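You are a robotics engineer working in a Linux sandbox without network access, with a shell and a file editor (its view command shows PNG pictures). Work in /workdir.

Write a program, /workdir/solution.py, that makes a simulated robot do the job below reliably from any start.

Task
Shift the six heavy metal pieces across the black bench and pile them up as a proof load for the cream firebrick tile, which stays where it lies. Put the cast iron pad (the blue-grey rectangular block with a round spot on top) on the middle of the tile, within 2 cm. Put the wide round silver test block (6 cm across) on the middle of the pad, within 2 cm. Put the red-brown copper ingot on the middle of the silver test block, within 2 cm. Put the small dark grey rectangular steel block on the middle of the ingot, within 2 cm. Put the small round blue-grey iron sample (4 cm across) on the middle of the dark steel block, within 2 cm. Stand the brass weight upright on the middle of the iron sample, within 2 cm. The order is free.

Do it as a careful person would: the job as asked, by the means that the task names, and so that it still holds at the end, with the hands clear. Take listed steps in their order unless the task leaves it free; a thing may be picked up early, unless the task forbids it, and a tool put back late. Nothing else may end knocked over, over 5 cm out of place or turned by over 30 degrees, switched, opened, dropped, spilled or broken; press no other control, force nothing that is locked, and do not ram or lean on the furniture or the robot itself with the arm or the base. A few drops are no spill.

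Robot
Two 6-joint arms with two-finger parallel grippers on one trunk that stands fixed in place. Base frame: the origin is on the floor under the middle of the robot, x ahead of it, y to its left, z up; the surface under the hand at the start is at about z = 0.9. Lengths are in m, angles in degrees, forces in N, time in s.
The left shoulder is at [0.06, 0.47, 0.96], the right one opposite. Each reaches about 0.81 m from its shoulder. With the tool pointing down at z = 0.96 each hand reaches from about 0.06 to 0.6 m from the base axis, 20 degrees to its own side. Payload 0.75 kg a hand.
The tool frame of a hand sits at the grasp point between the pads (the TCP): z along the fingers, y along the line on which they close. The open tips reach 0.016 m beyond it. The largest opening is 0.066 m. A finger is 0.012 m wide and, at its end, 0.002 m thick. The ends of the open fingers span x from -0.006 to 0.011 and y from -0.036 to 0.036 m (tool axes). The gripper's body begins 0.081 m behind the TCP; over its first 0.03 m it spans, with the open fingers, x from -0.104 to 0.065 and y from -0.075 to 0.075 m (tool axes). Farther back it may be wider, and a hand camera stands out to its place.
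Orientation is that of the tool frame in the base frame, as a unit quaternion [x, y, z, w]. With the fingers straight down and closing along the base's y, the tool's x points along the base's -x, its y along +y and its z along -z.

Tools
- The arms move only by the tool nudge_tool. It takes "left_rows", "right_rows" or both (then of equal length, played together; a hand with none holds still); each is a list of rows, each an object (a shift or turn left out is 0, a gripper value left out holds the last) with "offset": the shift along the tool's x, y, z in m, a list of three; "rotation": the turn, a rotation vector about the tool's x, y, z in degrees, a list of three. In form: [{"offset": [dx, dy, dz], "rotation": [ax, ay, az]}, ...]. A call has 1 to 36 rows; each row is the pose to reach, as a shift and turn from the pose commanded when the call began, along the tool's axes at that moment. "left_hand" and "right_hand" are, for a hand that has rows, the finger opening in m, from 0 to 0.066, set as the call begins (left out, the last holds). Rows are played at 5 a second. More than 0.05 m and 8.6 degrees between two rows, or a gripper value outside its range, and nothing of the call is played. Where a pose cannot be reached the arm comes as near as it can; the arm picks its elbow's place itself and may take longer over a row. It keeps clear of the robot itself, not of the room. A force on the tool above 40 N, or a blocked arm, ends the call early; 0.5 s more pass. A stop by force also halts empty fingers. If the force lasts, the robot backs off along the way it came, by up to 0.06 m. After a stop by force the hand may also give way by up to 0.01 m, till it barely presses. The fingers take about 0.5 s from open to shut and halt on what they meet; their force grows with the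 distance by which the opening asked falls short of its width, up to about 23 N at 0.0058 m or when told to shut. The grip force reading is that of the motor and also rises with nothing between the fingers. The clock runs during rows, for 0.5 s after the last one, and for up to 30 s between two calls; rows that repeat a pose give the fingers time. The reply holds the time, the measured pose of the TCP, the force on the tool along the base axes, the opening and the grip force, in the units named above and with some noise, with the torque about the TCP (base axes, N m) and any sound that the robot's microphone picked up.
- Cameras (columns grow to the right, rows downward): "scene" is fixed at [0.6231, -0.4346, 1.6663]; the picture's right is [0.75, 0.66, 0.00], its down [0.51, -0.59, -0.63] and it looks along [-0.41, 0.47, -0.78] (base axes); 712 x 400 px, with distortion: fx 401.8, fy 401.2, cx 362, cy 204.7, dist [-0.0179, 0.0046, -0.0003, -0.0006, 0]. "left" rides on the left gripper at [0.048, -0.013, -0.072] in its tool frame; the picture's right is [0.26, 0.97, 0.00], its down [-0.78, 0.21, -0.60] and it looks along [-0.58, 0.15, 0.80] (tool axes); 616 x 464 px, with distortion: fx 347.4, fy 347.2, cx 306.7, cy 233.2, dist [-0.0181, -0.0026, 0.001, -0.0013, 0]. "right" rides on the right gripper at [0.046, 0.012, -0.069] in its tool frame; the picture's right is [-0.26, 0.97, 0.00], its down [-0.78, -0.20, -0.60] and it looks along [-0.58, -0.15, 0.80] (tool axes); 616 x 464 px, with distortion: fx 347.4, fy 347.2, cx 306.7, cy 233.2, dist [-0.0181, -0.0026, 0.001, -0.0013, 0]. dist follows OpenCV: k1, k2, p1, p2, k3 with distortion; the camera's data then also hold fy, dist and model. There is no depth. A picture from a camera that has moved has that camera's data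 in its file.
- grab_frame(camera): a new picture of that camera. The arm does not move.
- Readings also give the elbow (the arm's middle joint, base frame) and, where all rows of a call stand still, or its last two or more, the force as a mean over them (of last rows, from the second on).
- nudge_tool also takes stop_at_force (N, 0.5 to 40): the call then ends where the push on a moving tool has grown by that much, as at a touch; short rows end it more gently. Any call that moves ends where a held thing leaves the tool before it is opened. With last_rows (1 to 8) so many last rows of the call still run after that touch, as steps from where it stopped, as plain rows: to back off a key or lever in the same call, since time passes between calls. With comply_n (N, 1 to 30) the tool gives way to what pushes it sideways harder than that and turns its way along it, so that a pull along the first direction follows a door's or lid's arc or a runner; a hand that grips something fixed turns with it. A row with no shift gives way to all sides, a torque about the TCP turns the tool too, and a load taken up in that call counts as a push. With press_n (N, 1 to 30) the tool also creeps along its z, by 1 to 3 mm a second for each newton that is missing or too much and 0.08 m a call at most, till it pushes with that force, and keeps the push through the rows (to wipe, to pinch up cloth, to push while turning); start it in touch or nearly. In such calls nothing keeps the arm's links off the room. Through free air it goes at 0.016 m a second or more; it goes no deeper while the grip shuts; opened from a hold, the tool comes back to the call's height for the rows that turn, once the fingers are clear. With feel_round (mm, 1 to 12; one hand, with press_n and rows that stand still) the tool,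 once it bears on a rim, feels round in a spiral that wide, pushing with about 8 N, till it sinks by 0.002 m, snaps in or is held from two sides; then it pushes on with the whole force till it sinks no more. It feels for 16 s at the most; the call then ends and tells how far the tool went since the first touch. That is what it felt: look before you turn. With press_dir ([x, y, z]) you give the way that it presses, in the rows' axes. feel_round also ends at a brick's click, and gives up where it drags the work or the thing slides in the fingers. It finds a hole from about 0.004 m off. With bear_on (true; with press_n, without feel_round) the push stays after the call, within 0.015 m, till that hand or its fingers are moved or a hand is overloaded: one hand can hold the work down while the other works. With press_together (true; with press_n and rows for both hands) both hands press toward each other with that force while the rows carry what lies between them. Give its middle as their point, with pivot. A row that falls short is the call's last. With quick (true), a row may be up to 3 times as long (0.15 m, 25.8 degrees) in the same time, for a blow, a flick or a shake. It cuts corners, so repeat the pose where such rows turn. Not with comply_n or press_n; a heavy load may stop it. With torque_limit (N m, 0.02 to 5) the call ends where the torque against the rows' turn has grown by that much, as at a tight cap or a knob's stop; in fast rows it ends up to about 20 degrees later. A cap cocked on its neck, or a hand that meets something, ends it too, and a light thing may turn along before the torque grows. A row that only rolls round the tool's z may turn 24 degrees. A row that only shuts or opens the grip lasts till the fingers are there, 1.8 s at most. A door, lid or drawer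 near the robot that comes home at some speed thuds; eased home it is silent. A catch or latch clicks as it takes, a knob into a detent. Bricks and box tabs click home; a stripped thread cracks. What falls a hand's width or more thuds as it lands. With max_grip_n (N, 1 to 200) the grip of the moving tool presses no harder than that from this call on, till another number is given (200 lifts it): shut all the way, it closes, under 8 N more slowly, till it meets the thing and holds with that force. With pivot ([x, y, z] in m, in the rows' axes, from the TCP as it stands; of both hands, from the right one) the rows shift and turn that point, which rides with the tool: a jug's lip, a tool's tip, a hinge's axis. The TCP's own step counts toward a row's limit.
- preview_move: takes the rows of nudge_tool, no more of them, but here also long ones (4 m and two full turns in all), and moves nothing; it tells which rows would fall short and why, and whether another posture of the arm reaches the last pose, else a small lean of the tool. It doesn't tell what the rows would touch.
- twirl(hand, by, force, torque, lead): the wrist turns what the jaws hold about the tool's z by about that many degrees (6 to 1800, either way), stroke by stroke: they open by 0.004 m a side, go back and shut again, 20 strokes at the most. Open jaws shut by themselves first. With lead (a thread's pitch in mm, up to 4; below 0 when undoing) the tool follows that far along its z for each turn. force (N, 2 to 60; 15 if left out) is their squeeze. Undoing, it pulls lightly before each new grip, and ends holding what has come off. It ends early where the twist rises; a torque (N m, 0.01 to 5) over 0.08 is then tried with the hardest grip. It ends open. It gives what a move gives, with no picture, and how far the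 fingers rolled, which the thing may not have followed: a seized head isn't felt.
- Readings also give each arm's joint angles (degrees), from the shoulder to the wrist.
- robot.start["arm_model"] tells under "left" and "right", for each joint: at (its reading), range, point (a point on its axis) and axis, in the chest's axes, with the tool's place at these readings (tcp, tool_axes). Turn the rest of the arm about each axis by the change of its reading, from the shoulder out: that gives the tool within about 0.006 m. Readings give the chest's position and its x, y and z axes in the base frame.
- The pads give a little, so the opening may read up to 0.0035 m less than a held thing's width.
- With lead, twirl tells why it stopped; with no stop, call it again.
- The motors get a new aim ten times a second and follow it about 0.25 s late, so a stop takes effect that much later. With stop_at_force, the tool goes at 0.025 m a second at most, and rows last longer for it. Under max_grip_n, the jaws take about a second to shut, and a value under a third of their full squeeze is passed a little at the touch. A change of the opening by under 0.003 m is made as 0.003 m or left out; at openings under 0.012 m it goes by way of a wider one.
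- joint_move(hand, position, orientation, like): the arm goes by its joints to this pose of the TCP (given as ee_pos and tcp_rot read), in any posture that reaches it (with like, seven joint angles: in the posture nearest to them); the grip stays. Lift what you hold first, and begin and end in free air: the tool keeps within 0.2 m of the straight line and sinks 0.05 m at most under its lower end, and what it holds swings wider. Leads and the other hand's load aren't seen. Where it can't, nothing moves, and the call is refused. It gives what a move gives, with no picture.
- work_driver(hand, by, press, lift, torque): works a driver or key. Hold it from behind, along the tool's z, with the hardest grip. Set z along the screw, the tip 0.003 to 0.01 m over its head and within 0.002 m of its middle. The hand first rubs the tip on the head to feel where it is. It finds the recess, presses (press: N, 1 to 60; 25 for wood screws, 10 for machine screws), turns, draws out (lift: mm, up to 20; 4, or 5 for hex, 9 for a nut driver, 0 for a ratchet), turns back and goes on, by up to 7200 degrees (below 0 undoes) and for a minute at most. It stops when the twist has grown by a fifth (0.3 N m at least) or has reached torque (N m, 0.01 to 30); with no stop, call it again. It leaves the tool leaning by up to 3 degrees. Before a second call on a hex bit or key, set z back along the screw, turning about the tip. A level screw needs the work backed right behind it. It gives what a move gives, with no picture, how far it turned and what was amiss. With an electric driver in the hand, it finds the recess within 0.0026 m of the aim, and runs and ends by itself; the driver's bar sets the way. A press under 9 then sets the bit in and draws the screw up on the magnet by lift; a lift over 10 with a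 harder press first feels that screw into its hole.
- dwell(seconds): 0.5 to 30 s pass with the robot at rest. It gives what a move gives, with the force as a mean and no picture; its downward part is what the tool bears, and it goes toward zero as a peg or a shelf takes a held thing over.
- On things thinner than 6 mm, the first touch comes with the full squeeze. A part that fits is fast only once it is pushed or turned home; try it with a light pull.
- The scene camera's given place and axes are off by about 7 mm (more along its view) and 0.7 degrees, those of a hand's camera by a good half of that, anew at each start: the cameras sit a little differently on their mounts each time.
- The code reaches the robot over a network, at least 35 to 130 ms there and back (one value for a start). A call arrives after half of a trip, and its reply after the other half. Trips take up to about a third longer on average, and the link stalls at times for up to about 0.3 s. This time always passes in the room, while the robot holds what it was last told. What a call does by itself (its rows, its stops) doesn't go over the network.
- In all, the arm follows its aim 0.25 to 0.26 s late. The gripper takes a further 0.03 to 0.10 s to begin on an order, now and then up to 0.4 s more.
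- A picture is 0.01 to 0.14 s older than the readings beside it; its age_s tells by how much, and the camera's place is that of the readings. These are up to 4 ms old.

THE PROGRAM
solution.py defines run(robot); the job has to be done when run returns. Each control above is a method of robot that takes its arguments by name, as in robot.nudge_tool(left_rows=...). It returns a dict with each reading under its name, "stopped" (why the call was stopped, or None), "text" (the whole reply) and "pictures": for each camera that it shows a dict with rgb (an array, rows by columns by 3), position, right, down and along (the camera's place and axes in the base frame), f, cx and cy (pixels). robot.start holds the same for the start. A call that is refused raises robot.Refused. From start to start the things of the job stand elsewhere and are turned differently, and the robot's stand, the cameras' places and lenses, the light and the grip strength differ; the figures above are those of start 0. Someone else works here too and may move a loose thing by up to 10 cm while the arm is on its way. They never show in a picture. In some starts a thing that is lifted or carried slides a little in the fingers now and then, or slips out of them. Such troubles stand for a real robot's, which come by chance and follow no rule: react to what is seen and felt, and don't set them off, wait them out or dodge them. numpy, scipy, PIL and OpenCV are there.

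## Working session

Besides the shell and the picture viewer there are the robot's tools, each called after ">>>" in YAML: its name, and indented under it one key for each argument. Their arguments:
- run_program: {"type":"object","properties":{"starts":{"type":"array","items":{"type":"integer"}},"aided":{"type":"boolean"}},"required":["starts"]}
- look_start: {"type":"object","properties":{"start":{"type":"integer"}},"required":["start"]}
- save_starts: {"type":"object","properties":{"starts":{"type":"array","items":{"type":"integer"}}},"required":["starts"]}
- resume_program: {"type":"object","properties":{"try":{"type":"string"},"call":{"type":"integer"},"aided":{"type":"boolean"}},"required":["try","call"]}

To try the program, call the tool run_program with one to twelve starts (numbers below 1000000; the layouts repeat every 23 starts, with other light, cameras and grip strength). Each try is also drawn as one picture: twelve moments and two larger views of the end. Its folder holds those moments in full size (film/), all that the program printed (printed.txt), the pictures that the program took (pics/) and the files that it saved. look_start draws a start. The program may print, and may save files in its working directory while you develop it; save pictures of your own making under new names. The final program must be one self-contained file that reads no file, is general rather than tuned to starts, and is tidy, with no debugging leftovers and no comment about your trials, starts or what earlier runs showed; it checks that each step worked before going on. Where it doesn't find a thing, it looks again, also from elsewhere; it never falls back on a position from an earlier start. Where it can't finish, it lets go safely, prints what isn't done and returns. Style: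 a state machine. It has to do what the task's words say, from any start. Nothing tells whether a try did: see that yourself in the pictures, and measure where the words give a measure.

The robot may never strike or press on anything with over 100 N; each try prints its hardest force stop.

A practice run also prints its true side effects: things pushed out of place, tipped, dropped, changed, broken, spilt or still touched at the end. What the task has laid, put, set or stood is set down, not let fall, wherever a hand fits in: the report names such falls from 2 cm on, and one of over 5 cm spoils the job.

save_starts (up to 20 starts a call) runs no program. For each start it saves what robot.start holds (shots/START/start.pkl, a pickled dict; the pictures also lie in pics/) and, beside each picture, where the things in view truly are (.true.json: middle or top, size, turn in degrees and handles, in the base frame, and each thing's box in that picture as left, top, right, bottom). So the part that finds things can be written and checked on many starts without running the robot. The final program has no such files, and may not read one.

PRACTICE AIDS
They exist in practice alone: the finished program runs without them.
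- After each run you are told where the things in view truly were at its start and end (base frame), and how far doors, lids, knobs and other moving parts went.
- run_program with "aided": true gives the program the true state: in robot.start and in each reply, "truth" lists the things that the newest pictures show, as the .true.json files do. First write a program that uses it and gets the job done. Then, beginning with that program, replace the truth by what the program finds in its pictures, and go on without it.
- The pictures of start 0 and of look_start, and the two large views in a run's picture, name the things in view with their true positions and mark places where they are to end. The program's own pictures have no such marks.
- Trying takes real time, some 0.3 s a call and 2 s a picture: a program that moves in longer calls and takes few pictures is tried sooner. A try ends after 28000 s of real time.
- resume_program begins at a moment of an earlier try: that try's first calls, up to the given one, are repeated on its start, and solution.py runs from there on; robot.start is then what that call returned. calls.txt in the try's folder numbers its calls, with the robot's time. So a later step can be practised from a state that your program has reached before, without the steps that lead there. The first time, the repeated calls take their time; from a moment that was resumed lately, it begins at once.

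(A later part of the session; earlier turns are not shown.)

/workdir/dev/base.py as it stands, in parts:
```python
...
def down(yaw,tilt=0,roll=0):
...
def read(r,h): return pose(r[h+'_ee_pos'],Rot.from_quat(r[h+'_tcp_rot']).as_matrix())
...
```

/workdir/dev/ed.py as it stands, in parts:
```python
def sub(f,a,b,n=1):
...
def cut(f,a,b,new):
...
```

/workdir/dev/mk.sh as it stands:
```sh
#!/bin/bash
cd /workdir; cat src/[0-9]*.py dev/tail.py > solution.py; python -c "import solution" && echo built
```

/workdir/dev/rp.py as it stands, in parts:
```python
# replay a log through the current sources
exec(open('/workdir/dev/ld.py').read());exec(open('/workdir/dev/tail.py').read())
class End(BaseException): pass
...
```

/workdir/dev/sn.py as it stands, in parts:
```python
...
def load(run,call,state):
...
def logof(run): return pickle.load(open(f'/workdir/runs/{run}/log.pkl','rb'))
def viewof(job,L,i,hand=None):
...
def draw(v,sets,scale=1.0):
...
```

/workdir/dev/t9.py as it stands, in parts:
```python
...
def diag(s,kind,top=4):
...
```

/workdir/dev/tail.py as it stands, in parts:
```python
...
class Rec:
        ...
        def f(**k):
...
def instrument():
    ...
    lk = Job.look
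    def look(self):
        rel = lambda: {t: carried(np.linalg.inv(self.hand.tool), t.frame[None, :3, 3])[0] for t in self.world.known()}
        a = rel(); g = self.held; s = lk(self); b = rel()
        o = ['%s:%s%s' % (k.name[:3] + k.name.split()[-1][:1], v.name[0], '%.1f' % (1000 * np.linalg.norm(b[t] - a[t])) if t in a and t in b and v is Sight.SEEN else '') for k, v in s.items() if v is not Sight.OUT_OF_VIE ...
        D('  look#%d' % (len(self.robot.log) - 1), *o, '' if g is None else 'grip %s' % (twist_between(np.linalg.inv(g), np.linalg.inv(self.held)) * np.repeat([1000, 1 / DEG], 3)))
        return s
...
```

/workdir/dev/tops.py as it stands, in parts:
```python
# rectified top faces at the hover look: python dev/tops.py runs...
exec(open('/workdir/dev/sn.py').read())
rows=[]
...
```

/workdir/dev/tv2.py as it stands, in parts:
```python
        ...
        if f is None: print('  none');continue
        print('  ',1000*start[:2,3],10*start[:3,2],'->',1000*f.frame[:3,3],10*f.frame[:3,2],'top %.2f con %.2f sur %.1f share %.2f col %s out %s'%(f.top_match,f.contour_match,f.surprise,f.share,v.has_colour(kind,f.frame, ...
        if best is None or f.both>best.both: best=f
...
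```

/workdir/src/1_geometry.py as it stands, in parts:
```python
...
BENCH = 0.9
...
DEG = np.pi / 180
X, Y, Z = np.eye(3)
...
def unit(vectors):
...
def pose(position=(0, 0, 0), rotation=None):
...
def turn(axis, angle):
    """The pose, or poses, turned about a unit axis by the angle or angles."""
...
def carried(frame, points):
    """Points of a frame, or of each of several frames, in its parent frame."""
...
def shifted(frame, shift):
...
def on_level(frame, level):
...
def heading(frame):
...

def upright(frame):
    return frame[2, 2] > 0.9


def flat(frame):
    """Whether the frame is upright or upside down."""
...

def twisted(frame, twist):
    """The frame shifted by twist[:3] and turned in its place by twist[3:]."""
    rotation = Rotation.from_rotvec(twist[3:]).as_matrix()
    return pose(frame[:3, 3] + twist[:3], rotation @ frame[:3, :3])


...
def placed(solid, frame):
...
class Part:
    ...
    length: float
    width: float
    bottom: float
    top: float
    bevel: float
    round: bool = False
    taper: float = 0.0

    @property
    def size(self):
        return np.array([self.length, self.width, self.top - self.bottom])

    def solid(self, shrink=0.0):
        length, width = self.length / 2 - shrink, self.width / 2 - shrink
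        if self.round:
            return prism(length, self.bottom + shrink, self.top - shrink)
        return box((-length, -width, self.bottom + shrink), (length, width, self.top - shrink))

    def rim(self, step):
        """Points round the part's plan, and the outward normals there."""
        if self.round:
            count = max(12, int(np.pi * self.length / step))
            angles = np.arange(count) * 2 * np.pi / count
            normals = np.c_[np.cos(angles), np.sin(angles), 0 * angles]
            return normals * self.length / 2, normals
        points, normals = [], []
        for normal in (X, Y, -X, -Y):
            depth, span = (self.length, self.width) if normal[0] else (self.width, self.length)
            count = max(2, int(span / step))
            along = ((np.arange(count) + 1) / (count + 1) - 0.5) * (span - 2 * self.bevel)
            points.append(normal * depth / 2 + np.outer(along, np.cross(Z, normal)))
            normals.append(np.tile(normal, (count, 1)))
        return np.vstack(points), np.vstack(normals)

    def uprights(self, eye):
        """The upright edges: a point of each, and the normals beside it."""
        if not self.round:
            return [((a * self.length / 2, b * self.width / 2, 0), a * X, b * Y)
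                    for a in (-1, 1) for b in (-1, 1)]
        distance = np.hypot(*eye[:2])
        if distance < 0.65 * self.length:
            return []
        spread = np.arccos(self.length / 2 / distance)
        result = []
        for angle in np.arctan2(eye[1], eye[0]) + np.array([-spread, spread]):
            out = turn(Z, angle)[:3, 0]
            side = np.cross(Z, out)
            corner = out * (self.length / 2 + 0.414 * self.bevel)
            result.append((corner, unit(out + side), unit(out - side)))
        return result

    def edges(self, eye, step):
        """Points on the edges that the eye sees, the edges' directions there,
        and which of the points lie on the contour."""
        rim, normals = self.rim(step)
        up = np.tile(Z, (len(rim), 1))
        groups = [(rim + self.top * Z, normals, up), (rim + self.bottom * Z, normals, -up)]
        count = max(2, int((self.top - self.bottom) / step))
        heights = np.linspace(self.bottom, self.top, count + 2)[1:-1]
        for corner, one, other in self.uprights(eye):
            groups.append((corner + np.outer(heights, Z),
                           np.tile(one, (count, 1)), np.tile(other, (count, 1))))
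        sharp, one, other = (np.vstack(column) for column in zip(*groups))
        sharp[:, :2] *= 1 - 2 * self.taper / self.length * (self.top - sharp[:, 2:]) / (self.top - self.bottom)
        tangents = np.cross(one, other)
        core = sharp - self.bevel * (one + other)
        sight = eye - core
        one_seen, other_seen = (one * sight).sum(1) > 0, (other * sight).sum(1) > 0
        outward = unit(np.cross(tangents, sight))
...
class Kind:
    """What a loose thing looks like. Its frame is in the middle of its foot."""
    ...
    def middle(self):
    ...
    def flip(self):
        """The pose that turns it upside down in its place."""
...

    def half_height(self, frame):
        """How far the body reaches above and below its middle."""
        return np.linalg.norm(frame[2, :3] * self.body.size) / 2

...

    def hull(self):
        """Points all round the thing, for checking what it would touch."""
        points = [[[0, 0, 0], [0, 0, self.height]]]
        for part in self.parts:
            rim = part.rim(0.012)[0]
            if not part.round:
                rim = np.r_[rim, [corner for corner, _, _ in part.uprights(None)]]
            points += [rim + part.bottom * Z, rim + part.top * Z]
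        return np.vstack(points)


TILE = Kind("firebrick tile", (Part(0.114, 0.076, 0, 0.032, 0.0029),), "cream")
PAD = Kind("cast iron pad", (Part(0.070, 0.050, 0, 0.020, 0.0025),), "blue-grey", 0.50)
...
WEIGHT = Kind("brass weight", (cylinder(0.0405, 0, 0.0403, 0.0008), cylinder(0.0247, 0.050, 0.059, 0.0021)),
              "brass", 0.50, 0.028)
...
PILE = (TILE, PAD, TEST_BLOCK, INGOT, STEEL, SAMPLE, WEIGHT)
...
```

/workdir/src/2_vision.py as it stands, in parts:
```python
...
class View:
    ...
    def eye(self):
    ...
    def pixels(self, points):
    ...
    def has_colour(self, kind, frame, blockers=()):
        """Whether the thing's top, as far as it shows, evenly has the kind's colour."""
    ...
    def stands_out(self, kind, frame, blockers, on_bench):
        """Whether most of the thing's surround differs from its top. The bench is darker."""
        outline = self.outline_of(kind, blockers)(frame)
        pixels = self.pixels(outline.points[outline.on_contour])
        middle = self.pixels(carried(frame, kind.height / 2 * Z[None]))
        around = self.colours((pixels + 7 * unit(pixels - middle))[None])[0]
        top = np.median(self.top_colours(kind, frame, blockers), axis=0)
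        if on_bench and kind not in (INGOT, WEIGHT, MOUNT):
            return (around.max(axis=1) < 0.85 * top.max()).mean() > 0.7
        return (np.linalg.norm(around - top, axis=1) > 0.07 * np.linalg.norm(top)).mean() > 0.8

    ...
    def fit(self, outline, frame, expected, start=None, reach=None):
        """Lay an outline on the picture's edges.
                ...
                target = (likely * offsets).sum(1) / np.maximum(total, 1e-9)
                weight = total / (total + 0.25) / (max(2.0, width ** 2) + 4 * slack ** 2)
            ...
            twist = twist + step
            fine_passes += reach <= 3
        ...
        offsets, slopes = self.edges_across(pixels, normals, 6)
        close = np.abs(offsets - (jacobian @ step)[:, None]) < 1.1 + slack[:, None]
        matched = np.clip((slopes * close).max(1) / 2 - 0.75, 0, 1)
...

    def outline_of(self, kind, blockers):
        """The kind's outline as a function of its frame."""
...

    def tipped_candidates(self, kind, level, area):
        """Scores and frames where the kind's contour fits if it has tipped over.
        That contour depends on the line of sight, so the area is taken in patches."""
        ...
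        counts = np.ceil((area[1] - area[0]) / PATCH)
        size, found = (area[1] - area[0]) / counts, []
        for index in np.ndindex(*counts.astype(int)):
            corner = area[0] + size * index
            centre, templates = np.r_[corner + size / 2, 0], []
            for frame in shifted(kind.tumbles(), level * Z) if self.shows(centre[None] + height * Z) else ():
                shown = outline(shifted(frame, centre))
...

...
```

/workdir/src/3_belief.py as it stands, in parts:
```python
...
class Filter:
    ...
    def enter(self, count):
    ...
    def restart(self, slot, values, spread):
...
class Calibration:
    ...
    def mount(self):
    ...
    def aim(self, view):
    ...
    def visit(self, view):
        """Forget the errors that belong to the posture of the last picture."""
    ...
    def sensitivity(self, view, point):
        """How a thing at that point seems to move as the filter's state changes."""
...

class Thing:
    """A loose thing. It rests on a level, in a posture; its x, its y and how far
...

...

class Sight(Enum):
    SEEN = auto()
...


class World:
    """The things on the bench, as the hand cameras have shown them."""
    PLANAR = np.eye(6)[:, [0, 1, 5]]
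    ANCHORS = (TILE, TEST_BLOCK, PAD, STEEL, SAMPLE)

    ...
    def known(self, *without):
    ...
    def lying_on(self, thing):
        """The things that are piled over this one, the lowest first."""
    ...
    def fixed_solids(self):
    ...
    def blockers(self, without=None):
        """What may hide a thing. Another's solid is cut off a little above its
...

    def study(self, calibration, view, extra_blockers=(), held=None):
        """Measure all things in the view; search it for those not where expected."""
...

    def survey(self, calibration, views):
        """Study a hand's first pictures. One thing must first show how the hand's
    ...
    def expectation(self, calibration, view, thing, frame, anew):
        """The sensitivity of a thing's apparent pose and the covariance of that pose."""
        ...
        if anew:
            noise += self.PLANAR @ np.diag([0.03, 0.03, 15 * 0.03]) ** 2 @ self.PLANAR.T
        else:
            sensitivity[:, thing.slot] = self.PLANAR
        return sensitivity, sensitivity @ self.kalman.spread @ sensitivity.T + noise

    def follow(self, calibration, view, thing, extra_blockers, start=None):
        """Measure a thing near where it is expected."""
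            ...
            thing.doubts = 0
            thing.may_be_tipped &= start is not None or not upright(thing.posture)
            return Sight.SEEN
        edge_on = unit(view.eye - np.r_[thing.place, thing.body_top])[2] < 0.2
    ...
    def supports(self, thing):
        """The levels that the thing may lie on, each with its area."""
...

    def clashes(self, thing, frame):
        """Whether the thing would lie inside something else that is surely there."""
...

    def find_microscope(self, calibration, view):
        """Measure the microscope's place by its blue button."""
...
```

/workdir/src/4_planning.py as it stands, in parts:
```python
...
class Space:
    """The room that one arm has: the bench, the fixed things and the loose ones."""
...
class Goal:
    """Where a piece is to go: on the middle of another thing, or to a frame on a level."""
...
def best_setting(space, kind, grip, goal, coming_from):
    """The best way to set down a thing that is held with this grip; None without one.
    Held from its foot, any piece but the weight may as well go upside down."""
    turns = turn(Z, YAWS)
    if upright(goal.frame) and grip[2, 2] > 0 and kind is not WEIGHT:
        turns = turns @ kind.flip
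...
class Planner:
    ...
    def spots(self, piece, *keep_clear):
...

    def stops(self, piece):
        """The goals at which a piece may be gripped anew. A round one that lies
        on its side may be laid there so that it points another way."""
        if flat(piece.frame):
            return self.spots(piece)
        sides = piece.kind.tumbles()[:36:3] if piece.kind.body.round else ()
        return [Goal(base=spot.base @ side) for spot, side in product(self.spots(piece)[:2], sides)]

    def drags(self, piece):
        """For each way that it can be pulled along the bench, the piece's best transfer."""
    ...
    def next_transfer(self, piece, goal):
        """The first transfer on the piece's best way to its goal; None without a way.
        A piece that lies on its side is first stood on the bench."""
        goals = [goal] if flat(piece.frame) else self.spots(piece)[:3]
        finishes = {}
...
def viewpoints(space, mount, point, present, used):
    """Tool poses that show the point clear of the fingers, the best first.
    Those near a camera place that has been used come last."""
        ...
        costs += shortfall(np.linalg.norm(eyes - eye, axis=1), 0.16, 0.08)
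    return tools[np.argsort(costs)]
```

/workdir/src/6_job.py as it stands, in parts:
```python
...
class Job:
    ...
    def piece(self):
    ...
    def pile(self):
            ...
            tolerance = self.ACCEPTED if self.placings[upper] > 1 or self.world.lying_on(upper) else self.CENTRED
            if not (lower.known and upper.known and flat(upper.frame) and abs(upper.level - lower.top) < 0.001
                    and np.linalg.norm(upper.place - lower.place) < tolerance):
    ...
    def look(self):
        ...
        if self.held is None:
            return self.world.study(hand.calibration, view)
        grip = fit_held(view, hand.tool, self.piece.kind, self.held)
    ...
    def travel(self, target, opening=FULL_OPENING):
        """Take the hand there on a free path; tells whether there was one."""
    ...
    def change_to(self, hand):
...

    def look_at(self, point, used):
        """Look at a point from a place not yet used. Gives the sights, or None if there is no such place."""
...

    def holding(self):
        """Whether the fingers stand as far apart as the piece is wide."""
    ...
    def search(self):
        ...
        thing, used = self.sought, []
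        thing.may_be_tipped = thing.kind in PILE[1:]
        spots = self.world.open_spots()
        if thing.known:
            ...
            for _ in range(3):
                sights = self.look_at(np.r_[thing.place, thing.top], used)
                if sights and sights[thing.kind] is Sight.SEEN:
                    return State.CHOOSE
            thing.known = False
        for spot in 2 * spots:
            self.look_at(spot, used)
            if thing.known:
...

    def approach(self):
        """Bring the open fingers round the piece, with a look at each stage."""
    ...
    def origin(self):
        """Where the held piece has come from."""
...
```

View /workdir/dev/m1.png

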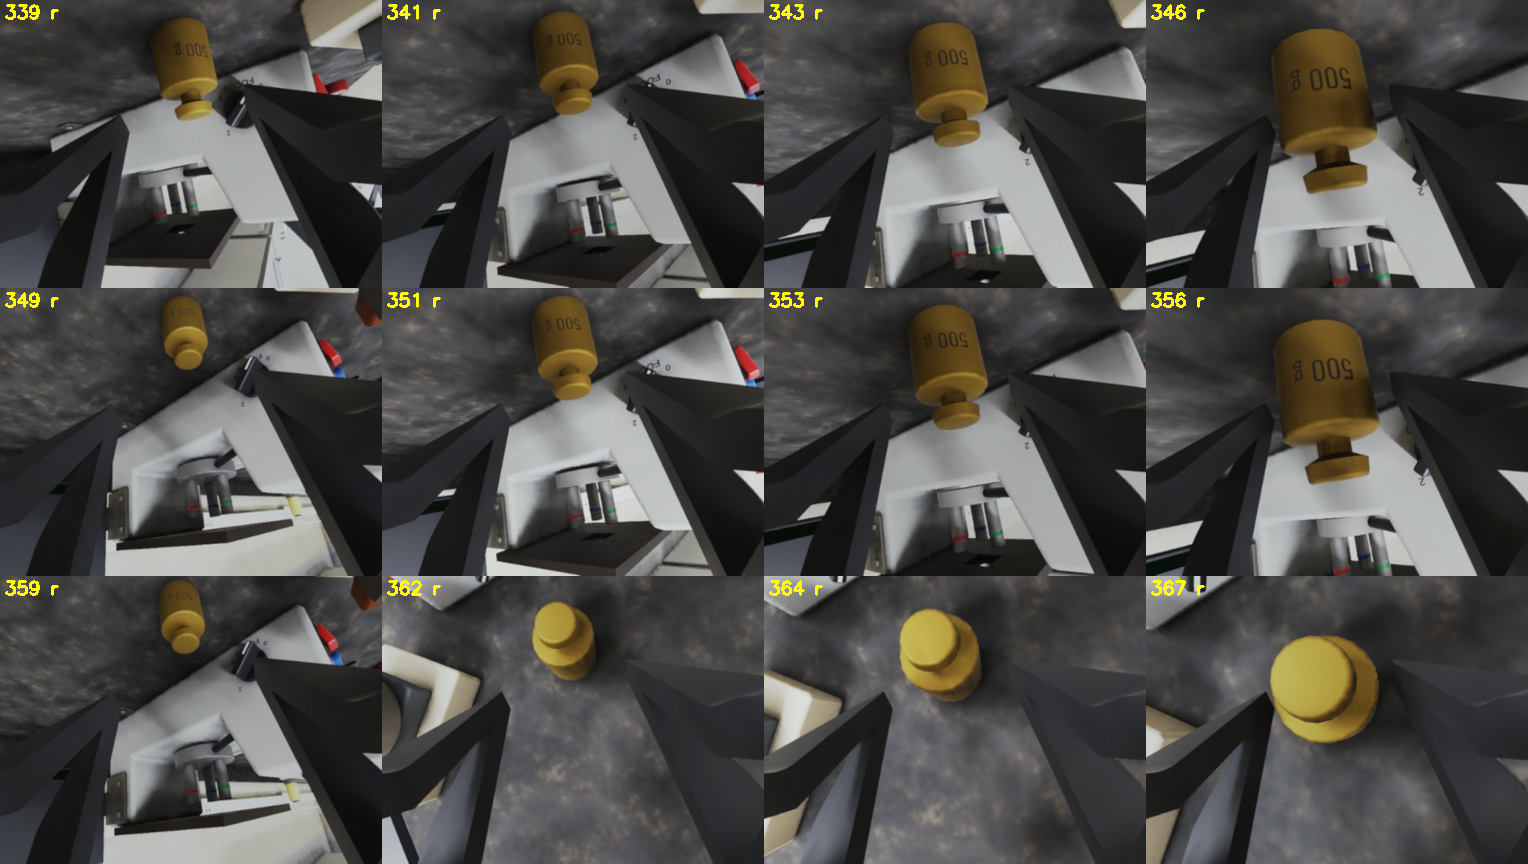

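```bash
cd /workdir; export OMP_NUM_THREADS=1 OPENBLAS_NUM_THREADS=1; cat > /tmp/a.py <<'EOF'
exec(open('/workdir/dev/sn.py').read())
run='021_start36';L=logof(run);job=load(run,339,'approach');w=job.world;h=job.transfer.hand;t=w.things[WEIGHT];ims=[]
for i in (341,343,346):
    v=viewof(job,L,i);h.calibration.visit(v);bl=w.blockers(t)
    ex=w.expectation(h.calibration,v,t,t.frame,False)[1];f=v.fit(v.outline_of(WEIGHT,bl),t.frame,ex)
    print(i,'top %.2f con %.2f sur %.1f'%(f.top_match,f.contour_match,f.surprise),f.twist*np.repeat([1000,57.3],3),v.has_colour(WEIGHT,f.frame,bl),unit(v.eye-np.r_[t.place,t.body_top]))
    ims.append(draw(v,[(WEIGHT,f.frame)],2)[:800,300:900])
    w.study(h.calibration,v)
cv2.imwrite('/workdir/dev/m1.png',np.hstack(ims))
EOF
python /tmp/a.py
```

```text
341 top 0.94 con 0.85 sur 0.2 [-0.1 -0.2 -0.1  0.   0.2 -0. ] True [-0.5 -0.7  0.5]
343 top 0.96 con 0.87 sur 0.1 [ 0.2  0.3 -0.1  0.2  0.  -0. ] True [-0.6 -0.7  0.4]
346 top 0.60 con 0.62 sur 0.7 [ 0.   0.5 -0.6  0.3  0.3 -0. ] True [-0.6 -0.7  0.2]
```

View /workdir/dev/m1.png

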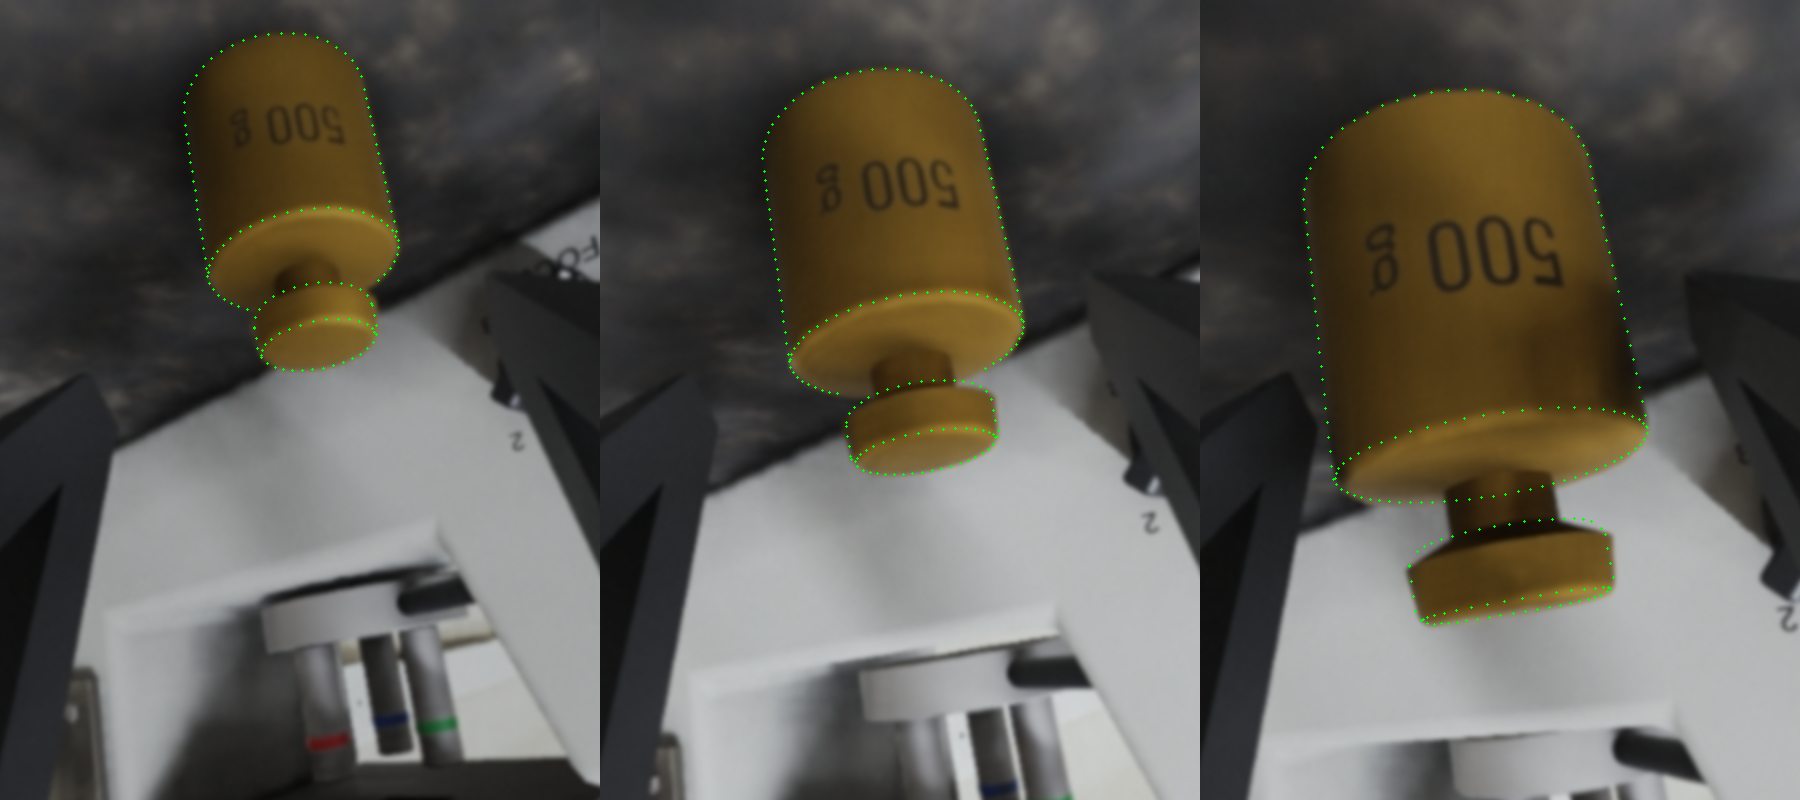

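```bash
cd /workdir; export OMP_NUM_THREADS=1 OPENBLAS_NUM_THREADS=1; cat dev/slips.py; for f in $(grep -l "slipped" runs/*/printed.txt); do d=$(dirname $f); echo "--- $d"; grep -B7 -A1 -m2 -E "ended early.*(left|slip|leav)|has left|not come up" $d/trace.txt | cut -c1-170; done | tail -90
```

```text
import sys,glob,pickle,re
for d in sys.argv[1:]:
  for f in sorted(glob.glob(f'/workdir/runs/{d}*/log.pkl')):
    L=pickle.load(open(f,'rb'));T=open(f.replace('log.pkl','trace.txt')).read().split('\n')
    for i,(n,k,o) in enumerate(L):
        if isinstance(o,dict) and o.get('stopped') and 'left the tool' in o['stopped']:
            s='right' if 'right_rows' in k else 'left'
            plan=[l for j,l in enumerate(T) if l.startswith('  plan') and int(re.search(r'#(\d+)',T[j+1]).group(1))<=i][-1]
            g=[j for j in range(i) if L[j][1].get(s+'_hand')==0.0][-1]
            print(f.split('/')[-2],i,plan[:70]);print('   grip',g,L[g][2]['time_s'],L[g][2][s+'_ee_pos'],L[g][2][s+'_grip_width'],L[g][2][s+'_grasp_force'],'rows',len(k[s+'_rows']))
            print('   slip',o['time_s'],o[s+'_ee_pos'],o[s+'_grip_width'],o[s+'_grasp_force'],o['stopped'][:30],[x for x in o if 'sound' in x or 'heard' in x], o['text'][-160:].replace('\n',' | '))
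--
  move r 1 to [283.5 128.  940.8] miss [1.2 1.  1.5] ang 0.3
  move r 1 to [283.5 128.  940.8] miss [0.8 0.4 0.4] ang 0.2
  move r 1 to [287.4 142.6 922.8] miss [-0.3  0.1  1.6] ang 0.2
  look#152 iros:S0.1 spem:S0.1 
== grip #153 t=298
  opening 0.0 -> 40.7 moved [0.1 0.7 0.2]
== lift #154 t=300
!! A move has ended early: stopped in row 6 (right hand): the held thing left the tool; the commanded pose is now the measured one
== recover #155 t=302
--- runs/011_start8
== grip #132 t=235
  opening 0.0 -> 40.2 moved [ 0.6  1.5 -0.3]
== lift #133 t=237
  move r 1 to [335.9  92.7 916.9] miss [-4.   1.5  0.4] ang 0.7
  move r 1 to [339.8  91.3 946.3] miss [ 1.6 -1.5 -0.7] ang 0.4
  look#135 spem:S0.5 iros:S grip [-0.1 -0.2 -0.2 -0.  -0.8 -0. ]
== carry #136 t=242
!! A move has ended early: stopped in row 5 (right hand): the held thing left the tool; the commanded pose is now the measured one
== recover #137 t=244
--- runs/015_start3
  look#98 silb:S0.1 steb:S0.2 iros:S0.2 spem:S0.3 
== grip #99 t=159
  opening 0.0 -> 59.4 moved [0.1 0.5 0.1]
== lift #100 t=160
  move r 1 to [342.9  -1.3 952.5] miss [ 0.8 -0.6  0.3] ang 0.2
  look#101 steb:S0.3 spem:S0.3 silb:S grip [ 0.   0.3 -0.4 -0.2 -0.1  0.1]
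== carry #102 t=163
!! A move has ended early: stopped in row 8 (right hand): the held thing left the tool; the commanded pose is now the measured one
== recover #103 t=166
--
  look#135 copi:S0.2 
== grip #136 t=227
  opening 0.0 -> 35.6 moved [ 0.1  0.  -0.4]
== lift #137 t=229
  move r 1 to [ 440.2 -155.4  948. ] miss [1.  0.5 0.8] ang 0.2
  look#138 copi:S grip [ 0.1  0.5 -0.4 -1.   0.8 -0.3]
== carry #139 t=232
!! A move has ended early: stopped in row 5 (right hand): the held thing left the tool; the commanded pose is now the measured one
== recover #140 t=234
--- runs/015_start8
  look#84 silb:S0.2 steb:S0.3 iros:S0.3 spem:S0.3 
== grip #85 t=139
  opening 0.0 -> 59.3 moved [-0.4  0.2 -0.6]
== lift #86 t=141
  move r 1 to [296.5 -18.1 952.3] miss [ 1.   0.8 -1. ] ang 0.1
  look#87 steb:S1.1 iros:S1.1 spem:S1.3 silb:S grip [-0.2  0.  -0.6  0.3 -0.9 -0.1]
== carry #88 t=144
!! A move has ended early: stopped in row 9 (right hand): the held thing left the tool; the commanded pose is now the measured one
== recover #89 t=148
--
  move r 1 to [ 550.3 -309.9  941.9] miss [ 0.2  0.6 -0.5] ang 0.1
  look#127 copi:S0.2 
  move r 1 to [ 549.9 -296.4  918.4] miss [0.1 0.1 0.8] ang 0.2
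  look#129 copi:S0.4 
== grip #130 t=225
  opening 0.0 -> 35.9 moved [ 0.2  0.1 -0.5]
== lift #131 t=227
!! A move has ended early: stopped in row 12 (right hand): the held thing left the tool; the commanded pose is now the measured one
== recover #132 t=230
--- runs/019_start16
  look#117 silb:S0.3 
== grip #118 t=206
  opening 0.0 -> 58.9 moved [ 0.2  0.1 -0.2]
== lift #119 t=208
  move l 1 to [330.6  81.7 948.3] miss [-0.2 -0.5 -2.2] ang 0.2
  look#120 silb:S grip [-0.1  0.8  0.1  0.  -0.   0. ]
== carry #121 t=211
!! A move has ended early: stopped in row 6 (left hand): the held thing left the tool; the commanded pose is now the measured one
== recover #122 t=213
--- runs/019_start18
  move l 1 to [300.5  54.4 946.7] miss [-0.2  0.  -2.4] ang 0.1
  move l 1 to [300.5  54.4 946.7] miss [-0.  -0.9  0.9] ang 0.1
  move l 1 to [310.5  54.2 919.4] miss [-0.1  1.2 -0.4] ang 0.2
  look#163 steb:S0.2 
== grip #164 t=284
  opening 0.0 -> 49.5 moved [ 0.3  0.4 -0.7]
== lift #165 t=286
!! A move has ended early: stopped in row 12 (left hand): the held thing left the tool; the commanded pose is now the measured one
== recover #166 t=289
--- runs/020_start23
  look#65 firt:S0.8 casp:S0.6 silb:S1.0 steb:S1.1 iros:S1.2 
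  move r 1 to [ 330.2 -176.6  944.5] miss [ 1.  -0.3  0.8] ang 0.3
  move r 1 to [ 330.1 -172.5  921.5] miss [ 1.3 -1.5  0.9] ang 0.5
  look#68 firt:S0.4 casp:S0.3 silb:S0.5 
== grip #69 t=109
  opening 0.0 -> 49.6 moved [ 0.2 -0.3 -0.5]
== lift #70 t=111
!! A move has ended early: stopped in row 9 (right hand): the held thing left the tool; the commanded pose is now the measured one
== recover #71 t=114
```

```bash
cd /workdir; export OMP_NUM_THREADS=1 OPENBLAS_NUM_THREADS=1; python dev/slips.py 011 015 019 020 | cut -c1-130
```

```text
011_start3 133   plan iron sample right cost 2.3 yaw 75 tilt 40 imb 0.0 open 60 lift 
   grip 132 237.4 [0.2914, 0.1473, 0.926] 0.041 26.4 rows 6
   slip 239.4 [0.2908, 0.1493, 0.967] 0.0 20.4 stopped in row 5 (right hand): [] xes: [[1.0, 0.0, 0.0], [0.0, 1.0, 0.0], [0.0, 0.0
011_start3 154   plan iron sample right cost 1.8 yaw 75 tilt 40 imb 0.0 open 60 lift 
   grip 153 299.9 [0.2907, 0.1415, 0.9245] 0.0407 25.3 rows 6
   slip 302.3 [0.2896, 0.143, 0.9661] 0.0 20.0 stopped in row 6 (right hand): [] xes: [[1.0, 0.0, 0.0], [0.0, 1.0, 0.0], [0.0, 0.0
011_start8 136   plan iron sample right cost 8.2 yaw -165 tilt -40 imb 0.0 open 60 li
   grip 132 236.9 [0.3501, 0.1008, 0.9142] 0.0402 32.8 rows 30
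   slip 244.2 [0.3285, 0.0976, 0.957] 0.0 25.5 stopped in row 5 (right hand): [] xes: [[1.0, 0.0, 0.0], [0.0, 1.0, 0.0], [0.0, 0.0
015_start3 102   plan silver test block right cost 2.5 yaw 75 tilt 20 imb 0.0 open 66
   grip 99 160.4 [0.3437, -0.0012, 0.9252] 0.0594 25.7 rows 15
   slip 166.1 [0.3396, -0.0469, 1.0131] 0.0 19.7 stopped in row 8 (right hand): [] xes: [[1.0, 0.0, 0.0], [0.0, 1.0, 0.0], [0.0, 0
015_start3 139   plan copper ingot right cost 0.2 yaw -90 tilt -10 imb 0.0 open 54 st
   grip 136 228.7 [0.4404, -0.1534, 0.9214] 0.0356 26.4 rows 10
   slip 234.0 [0.4232, -0.1534, 0.9787] 0.0 18.9 stopped in row 5 (right hand): [] xes: [[1.0, 0.0, 0.0], [0.0, 1.0, 0.0], [0.0, 0
015_start3 208   plan steel block left cost 4.6 yaw -1 tilt 50 imb 0.0 open 54 stroke
   grip 207 391.2 [0.3338, 0.0479, 0.9212] 0.0356 25.8 rows 11
   slip 394.7 [0.3363, 0.0474, 0.9614] 0.0 20.2 stopped in row 11 (left hand): [] xes: [[1.0, 0.0, 0.0], [0.0, 1.0, 0.0], [0.0, 0.
015_start8 88   plan silver test block right cost 1.5 yaw 60 tilt 10 imb 0.0 open 66
   grip 85 141.2 [0.2916, -0.0117, 0.9203] 0.0593 32.5 rows 13
   slip 147.6 [0.3021, -0.0982, 0.9972] 0.0 25.5 stopped in row 9 (right hand): [] xes: [[1.0, 0.0, 0.0], [0.0, 1.0, 0.0], [0.0, 0
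015_start8 131   plan copper ingot right cost 1.6 yaw -88 tilt -30 imb 0.0 open 54 st
   grip 130 226.7 [0.5515, -0.2873, 0.9177] 0.0359 33.1 rows 12
   slip 230.0 [0.5522, -0.2864, 0.9579] 0.0 25.8 stopped in row 12 (right hand) [] es: [[1.0, 0.0, 0.0], [0.0, 1.0, 0.0], [0.0, 0.
015_start8 233   plan iron sample right cost 2.8 yaw -150 tilt -30 imb 0.0 open 60 st
   grip 230 448.2 [0.3251, 0.07, 0.9164] 0.0402 33.9 rows 16
   slip 454.4 [0.3106, -0.0196, 1.0174] 0.0 24.6 stopped in row 9 (right hand): [] xes: [[1.0, 0.0, 0.0], [0.0, 1.0, 0.0], [0.0, 0
019_start16 121   plan silver test block left cost 4.3 yaw 165 tilt -30 imb 0.0 open 6
   grip 118 208.0 [0.3234, 0.0746, 0.9201] 0.0589 32.8 rows 6
   slip 213.2 [0.3242, 0.0746, 1.0077] 0.0 22.8 stopped in row 6 (left hand):  [] axes: [[1.0, 0.0, 0.0], [0.0, 1.0, 0.0], [0.0, 0
019_start18 165   plan steel block left cost 1.1 yaw 179 tilt -20 imb 0.0 open 66 stro
   grip 164 286.0 [0.3108, 0.0632, 0.9164] 0.0495 32.4 rows 12
   slip 289.3 [0.3097, 0.064, 0.9525] 0.0 19.5 stopped in row 12 (left hand): [] xes: [[1.0, 0.0, 0.0], [0.0, 1.0, 0.0], [0.0, 0.0
020_start23 70   plan cast iron pad right cost 0.2 yaw 91 tilt 10 imb 0.0 open 66 str
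   grip 69 110.7 [0.3242, -0.1771, 0.9181] 0.0496 32.8 rows 11
   slip 113.6 [0.3252, -0.1761, 0.9502] 0.0 26.0 stopped in row 9 (right hand): [] xes: [[1.0, 0.0, 0.0], [0.0, 1.0, 0.0], [0.0, 0
```

```bash
cd /workdir; export OMP_NUM_THREADS=1 OPENBLAS_NUM_THREADS=1; cp -r src /tmp/src_021; python - <<'EOF'
exec(open('dev/ed.py').read())
# ---- geometry
cut(G,'def upright(frame):','def twisted(','''def upright(frame):
    return frame[2, 2] > 0.99


''')
sub(G,'''    def uprights(self, eye):''','''    def hull(self):
        """Points round the part's foot and top."""
        rim = self.rim(0.012)[0]
        if not self.round:
            rim = np.r_[rim, [corner for corner, _, _ in self.uprights(None)]]
        return np.r_[rim + self.bottom * Z, rim + self.top * Z]

    def uprights(self, eye):''')
cut(G,'''    def half_height(self, frame):''','''TILE = Kind(''','''    @property
    def reversible(self):
        """Whether it has the same shape upside down."""
        return len(self.parts) == 1 and not self.body.taper

    def hull(self):
        """Points all round the thing, for checking what it would touch."""
        return np.vstack([[0 * Z, self.height * Z], *(part.hull() for part in self.parts)])

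    def faces(self, up):
        """For each face that it can rest on, where up then is, and how high its frame is."""
        body = self.body
        sides = [unit(up * [1, 1, 0])] if body.round else [X, -X, Y, -Y]
        return [(Z, 0), (-Z, self.height)] + [
            (unit(side + body.taper / body.top * Z), np.linalg.norm(side * body.size) / 2 - body.taper)
            for side in sides if side.any()]

    def leans(self, frame):
        """Whether it would need a prop to stay in this frame."""
        return max(up @ frame[2, :3] for up, _ in self.faces(frame[2, :3])) < np.cos(8 * DEG)

    def at_rest(self, frame):
        """The frame turned on to the nearest face and laid on the origin."""
        up, height = max(self.faces(frame[2, :3]), key=lambda face: face[0] @ frame[2, :3])
        axis, angle = unit(np.cross(frame[:3, :3] @ up, Z)), np.arccos(min(up @ frame[2, :3], 1))
        return pose(height * Z) @ turn(axis, angle) @ pose(rotation=frame[:3, :3])

    def on_side(self, step):
        """Frames in which it lies on its side, its middle above the origin."""
        frame = pose(-self.middle[2] * Y) @ self.at_rest(turn(X, -90 * DEG))
        return turn(Z, np.arange(0, np.pi * (2 - self.reversible), step)) @ frame

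    def tumbles(self):
        """Frames in which it may end after a fall: on its side, leaning, or upside down."""
        frames = [self.on_side(10 * DEG)]
        for axis, angle in product([X] if self.body.round else [X, Y], np.arange(15, 61, 15) * DEG):
            frame = turn(axis, angle) @ pose(-self.middle)
            frame = shifted(frame, -carried(frame, self.hull())[:, 2].min() * Z)
            frames.append(turn(Z, np.arange(0, 360, 15) * DEG) @ frame)
        return np.concatenate(frames + [self.flip[None]] * bool(self.body.taper))

    def top_points(self, frame):
        """Points on the side of the body that faces up."""
        up, body = frame[2, :3], self.body
        rim, normals = body.rim(0.004)
        if abs(up[2]) > 0.6:
            inset = body.bevel + 0.0025 + body.taper * (up[2] < 0)
            return 0.95 * rim - inset * normals + body.top * (up[2] > 0) * Z
        facing = normals @ up > (normals @ up).max() - 0.12
        return np.vstack([rim[facing] + share * body.top * Z for share in (0.25, 0.5, 0.75)])


''')
# ---- vision
sub(V,"close = np.abs(offsets - (jacobian @ step)[:, None]) < 1.1 + slack[:, None]","""tolerance = np.maximum(1.1, 0.0004 * self.focal[0] / depth) + slack
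        close = np.abs(offsets - (jacobian @ step)[:, None]) < tolerance[:, None]""")
sub(V,'''        """Scores and frames where the kind's contour fits if it has tipped over.''','''        """Scores and frames where the kind's contour fits if it has tumbled.''')
sub(V,"def tipped_candidates(","def tumbled_candidates(")
sub(V,'''        size, found = (area[1] - area[0]) / counts, []
''','''        size, frames, found = (area[1] - area[0]) / counts, shifted(kind.tumbles(), level * Z), []
''')
sub(V,"for frame in shifted(kind.tumbles(), level * Z) if self.shows","for frame in frames if self.shows")
sub(V,"middle = self.pixels(carried(frame, kind.height / 2 * Z[None]))","middle = self.pixels(carried(frame, kind.height / 2 * Z[None]))")
# ---- belief
cut(B,'class Thing:','class Sight(','''def freedom(kind, frame, deviation):
    """The covariance of a thing's twist. Only one that leans can tilt or rise."""
    leaning = kind.leans(frame)
    spins = kind.body.round and abs(frame[2, 2]) > 0.99
    return np.diag([deviation, deviation, 0.004 * leaning, 10 * DEG * leaning, 10 * DEG * leaning,
                    15 * deviation * (not spins)]) ** 2


class Thing:
    """A loose thing. It has a posture on a level; the twist from there to its frame is in the filter."""

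    def __init__(self, kalman, kind):
        self.kalman, self.kind, self.slot = kalman, kind, kalman.enter(6)
        self.level, self.posture = BENCH, np.eye(4)
        self.known, self.doubts = False, 0

    @property
    def place(self):
        return self.kalman.mean[self.slot[:2]]

    @property
    def frame(self):
        return twisted(shifted(self.posture, self.level * Z), self.kalman.mean[self.slot])

    @property
    def standing(self):
        return upright(self.posture)

    @property
    def body_top(self):
        return carried(self.frame, self.kind.body.hull())[:, 2].max()

    @property
    def top(self):
        return self.level + self.kind.height if self.standing else self.body_top

    def solids(self, shrink=0.0):
        return [placed(part.solid(shrink), self.frame) for part in self.kind.parts]

    def nearest_alike(self, frame):
        """Of the frames that look the same as this one, the nearest to the thing's."""
        if self.kind.reversible and frame[:3, 2] @ self.frame[:3, 2] < 0:
            frame = frame @ self.kind.flip
        angle = heading(np.linalg.inv(frame) @ self.frame)
        return frame @ turn(Z, angle if self.kind.body.round else np.pi * round(angle / np.pi))

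    def put(self, frame, level, deviation, leaning=False):
        self.level = level
        self.posture = shifted(frame, -np.r_[frame[:2, 3], level]) if leaning else self.kind.at_rest(frame)
        self.kalman.restart(self.slot, np.r_[frame[:2, 3], 0, 0, 0, 0], freedom(self.kind, self.posture, deviation))
        self.known, self.doubts = True, 0


''')
sub(B,'''    PLANAR = np.eye(6)[:, [0, 1, 5]]
''','')
cut(B,'    def study(','    def survey(','''    def study(self, calibration, view, extra_blockers=(), held=None, sought=None):
        """Measure all things in the view; search it for those not where expected.
        The sought thing is searched for in every posture."""
        calibration.visit(view)
        sights = {}
        things = [thing for thing in self.things.values() if thing is not held]
        for thing in things:
            sights[thing.kind] = self.follow(calibration, view, thing, extra_blockers)
        for thing in things:
            lost = not thing.known or thing.doubts > 0 or self.unsure(calibration, view)
            if thing is sought or lost and sights[thing.kind] is not Sight.SEEN:
                if self.search(calibration, view, thing, extra_blockers, thing is sought):
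                    sights[thing.kind] = Sight.SEEN
        if not self.unsure(calibration, view):
            self.find_microscope(calibration, view)
        return sights

''')
sub(B,'''            noise += self.PLANAR @ np.diag([0.03, 0.03, 15 * 0.03]) ** 2 @ self.PLANAR.T
        else:
            sensitivity[:, thing.slot] = self.PLANAR
''','''            noise += freedom(thing.kind, frame, 0.03)
        else:
            sensitivity[:, thing.slot] = np.eye(6)
''')
sub(B,'''            thing.may_be_tipped &= start is not None or not upright(thing.posture)
''','')
cut(B,'    def clashes(','    def find_microscope(','''    def gap(self, thing, points):
        """How far the points are from all else that is surely there; below zero inside it."""
        solids = self.fixed_solids() + [solid for other in self.known(thing) if other.doubts == 0
                                        for solid in other.solids()]
        return min(((points @ solid[:, :3].T + solid[:, 3]).max(1).min() for solid in solids), default=np.inf)

    def possible(self, thing, frame, leaning):
        """Whether the thing could lie so: not inside something else, and not leaning on nothing."""
        hull = thing.kind.hull()
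        if self.gap(thing, carried(frame, hull * [0.6, 0.6, 0.5] + thing.kind.height / 4 * Z)) < 0:
            return False
        return not leaning or thing.kind.leans(frame) and self.gap(thing, carried(frame, hull)) < 0.008

    def guesses(self, view, thing, unsure, tumbled):
        """The levels and frames at which the thing most likely lies in the view."""
        result = []
        for candidates in (view.candidates, view.tumbled_candidates)[:1 + tumbled]:
            found = []
            for level, area in self.supports(thing)[:1 if unsure else None]:
                for height in level + np.arange(-0.03, 0.031, 0.012) if unsure else (level,):
                    if view.eye[2] > height + thing.kind.body.top + 0.015:
                        found += [(score, level, start) for score, start in candidates(thing.kind, height, area)]
            result += [entry[1:] for entry in sorted(found, key=lambda entry: -entry[0])[:8]]
        return result

    def search(self, calibration, view, thing, extra_blockers, tumbled=False):
        """Look for a thing all over the view, and enter it where it is found."""
        kind = thing.kind
        calibration.aim(view)
        unsure = self.unsure(calibration, view)
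        if unsure and kind not in self.ANCHORS[:None if thing.known else 3]:
            return False
        blockers = self.blockers(thing) + list(extra_blockers)
        outline = view.outline_of(kind, blockers)
        best, best_merit = None, 0.0
        for level, start in self.guesses(view, thing, unsure, tumbled and kind in PILE[1:] and not unsure):
            leaning = kind.leans(start)
            frame = on_level(start, level) if unsure else start
            expected = self.expectation(calibration, view, thing, frame, True)[1]
            reach = int(np.clip((3.0 if unsure else 1.5) / np.linalg.norm(start[:3, 3] - view.eye), 5, 16))
            fit = view.fit(outline, frame, expected, start, reach)
            if fit is None or fit.match < 0.82 or fit.surprise > (16 if unsure else 25):
                continue
            if unsure:
                sound = fit.both > 0.8 and fit.share > 0.85
            else:
                sound = (fit.both > 0.72 and fit.share > 0.58 and np.trace(fit.spread[:2, :2]) < 0.006 ** 2
                         and self.possible(thing, fit.frame if leaning else on_level(fit.frame, frame[2, 3]), leaning))
            merit = fit.both + fit.share / 4 - fit.surprise / 200 - 0.05 * leaning
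            if (sound and merit > best_merit and view.has_colour(kind, fit.frame, blockers)
                    and view.stands_out(kind, fit.frame, blockers, level == BENCH and not leaning)):
                best, best_merit = (level, fit.frame, leaning), merit
        if best is None:
            return False
        level, frame, leaning = best
        if thing.known and level == thing.level:
            if self.follow(calibration, view, thing, extra_blockers, thing.nearest_alike(frame)) is Sight.SEEN:
                return True
            if unsure:
                return False
        for rider in self.lying_on(thing) if thing.known and thing.standing else ():
            moved = thing.nearest_alike(frame) @ np.linalg.inv(thing.frame)
            rider.put(moved @ rider.frame, rider.level + level - thing.level, 0.005)
        thing.put(frame, level, 0.03, leaning)
        return self.follow(calibration, view, thing, extra_blockers, frame) is Sight.SEEN

''')
# ---- planning
sub(P,'''    Held from its foot, any piece but the weight may as well go upside down."""''','''    Held from its foot, a piece whose foot is like its top may as well stand on that."""''')
sub(P,"grip[2, 2] > 0 and kind is not WEIGHT:","grip[2, 2] > 0 and kind.reversible:")
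cut(P,'    def stops(self, piece):','    def drags(','''    def stops(self, piece):
        """The goals at which a piece may be gripped anew. A round one that does
        not stand may be laid on its side there, pointing another way."""
        if piece.standing:
            return self.spots(piece)
        sides = piece.kind.on_side(30 * DEG) if piece.kind.body.round else ()
        return [Goal(base=spot.base @ side) for spot, side in product(self.spots(piece)[:2], sides)]

''')
sub(P,'''        A piece that lies on its side is first stood on the bench."""
        goals = [goal] if flat(piece.frame) else''','''        A piece that has tumbled is first stood on the bench."""
        goals = [goal] if piece.standing else''')
sub(P,'''    """Tool poses that show the point clear of the fingers, the best first.''','''    """Costs and tool poses that show the point clear of the fingers, the best three.''')
sub(P,"    return tools[np.argsort(costs)]","    return [(costs[index], tools[index]) for index in np.argsort(costs)[:3]]")
# ---- job
sub(J,"upper.known and flat(upper.frame) and","upper.known and upper.standing and")
sub(J,"    def look(self):","    def look(self, sought=None):")
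sub(J,"return self.world.study(hand.calibration, view)","return self.world.study(hand.calibration, view, sought=sought)")
cut(J,'    def look_at(','    def holding(','''    def look_at(self, point, used, sought=None):
        """Look at a point from a place not yet used. Gives the sights; none if there is no such place."""
        options = [(cost + (hand is not self.hand), hand, tool) for hand in self.hands for cost, tool in viewpoints(
            Space(self.world, hand.arm), hand.calibration.mount(), point, hand.tool, used)]
        for _, hand, tool in sorted(options, key=lambda option: option[0]):
            self.change_to(hand)
            if self.travel(tool):
                used.append((tool @ hand.calibration.mount())[:3, 3])
                return self.look(sought)
        return {}

''')
sub(J,'''        thing.may_be_tipped = thing.kind in PILE[1:]
''','')
sub(J,'''                sights = self.look_at(np.r_[thing.place, thing.top], used)
                if sights and sights[thing.kind] is Sight.SEEN:
''','''                if self.look_at(np.r_[thing.place, thing.top], used, thing).get(thing.kind) is Sight.SEEN:
''')
sub(J,"self.look_at(spot, used)","self.look_at(spot, used, thing)")
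T='/workdir/dev/tail.py'
sub(T,"    def look(self):","    def look(self, sought=None):")
sub(T,"s = lk(self)","s = lk(self, sought)")
EOF
grep -n "flat(\|half_height\|may_be_tipped\|tumbles()\|clashes" src/*.py dev/tail.py dev/sab.py dev/t8.py dev/tp.py dev/rp.py; bash dev/mk.sh
```

```text
src/2_vision.py:283:        size, frames, found = (area[1] - area[0]) / counts, shifted(kind.tumbles(), level * Z), []
dev/sab.py:7:        if todo.get(piece.kind, 0) > 0 and flat(piece.frame):
dev/sab.py:8:            T = piece.kind.tumbles()[:36]; spots = self.spots(piece)
dev/sab.py:14:        was = flat(self.transfer.start); out = rel(self); p = self.piece
dev/sab.py:15:        if not upright(p.frame) and not self.transfer.goal.support and (was or flat(p.frame)):
dev/tp.py:9:    t=w.things[kind];goal=Goal(w.things[PILE[PILE.index(kind)-1]]);T=kind.tumbles()
dev/tp.py:20:        e=tr.end;o+=' | %s%s %.1f l%.0f/%.0f c%.0f/%.0f %s'%('' if kk is kind else kk.name[:6]+' ',tr.hand.side[0],tr.cost,slant(T0)/DEG,slant(T1)/DEG,np.arcsin(T0[2,1])/DEG,np.arcsin(T1[2,1])/DEG,'DRAG' if tr.dragged else 'flat' if flat(e) else 'top%.0f'%(np.arctan2(e[1,2],e[0,2])/DEG))
dev/tp.py:24:        if flat(t.frame): break
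built
```

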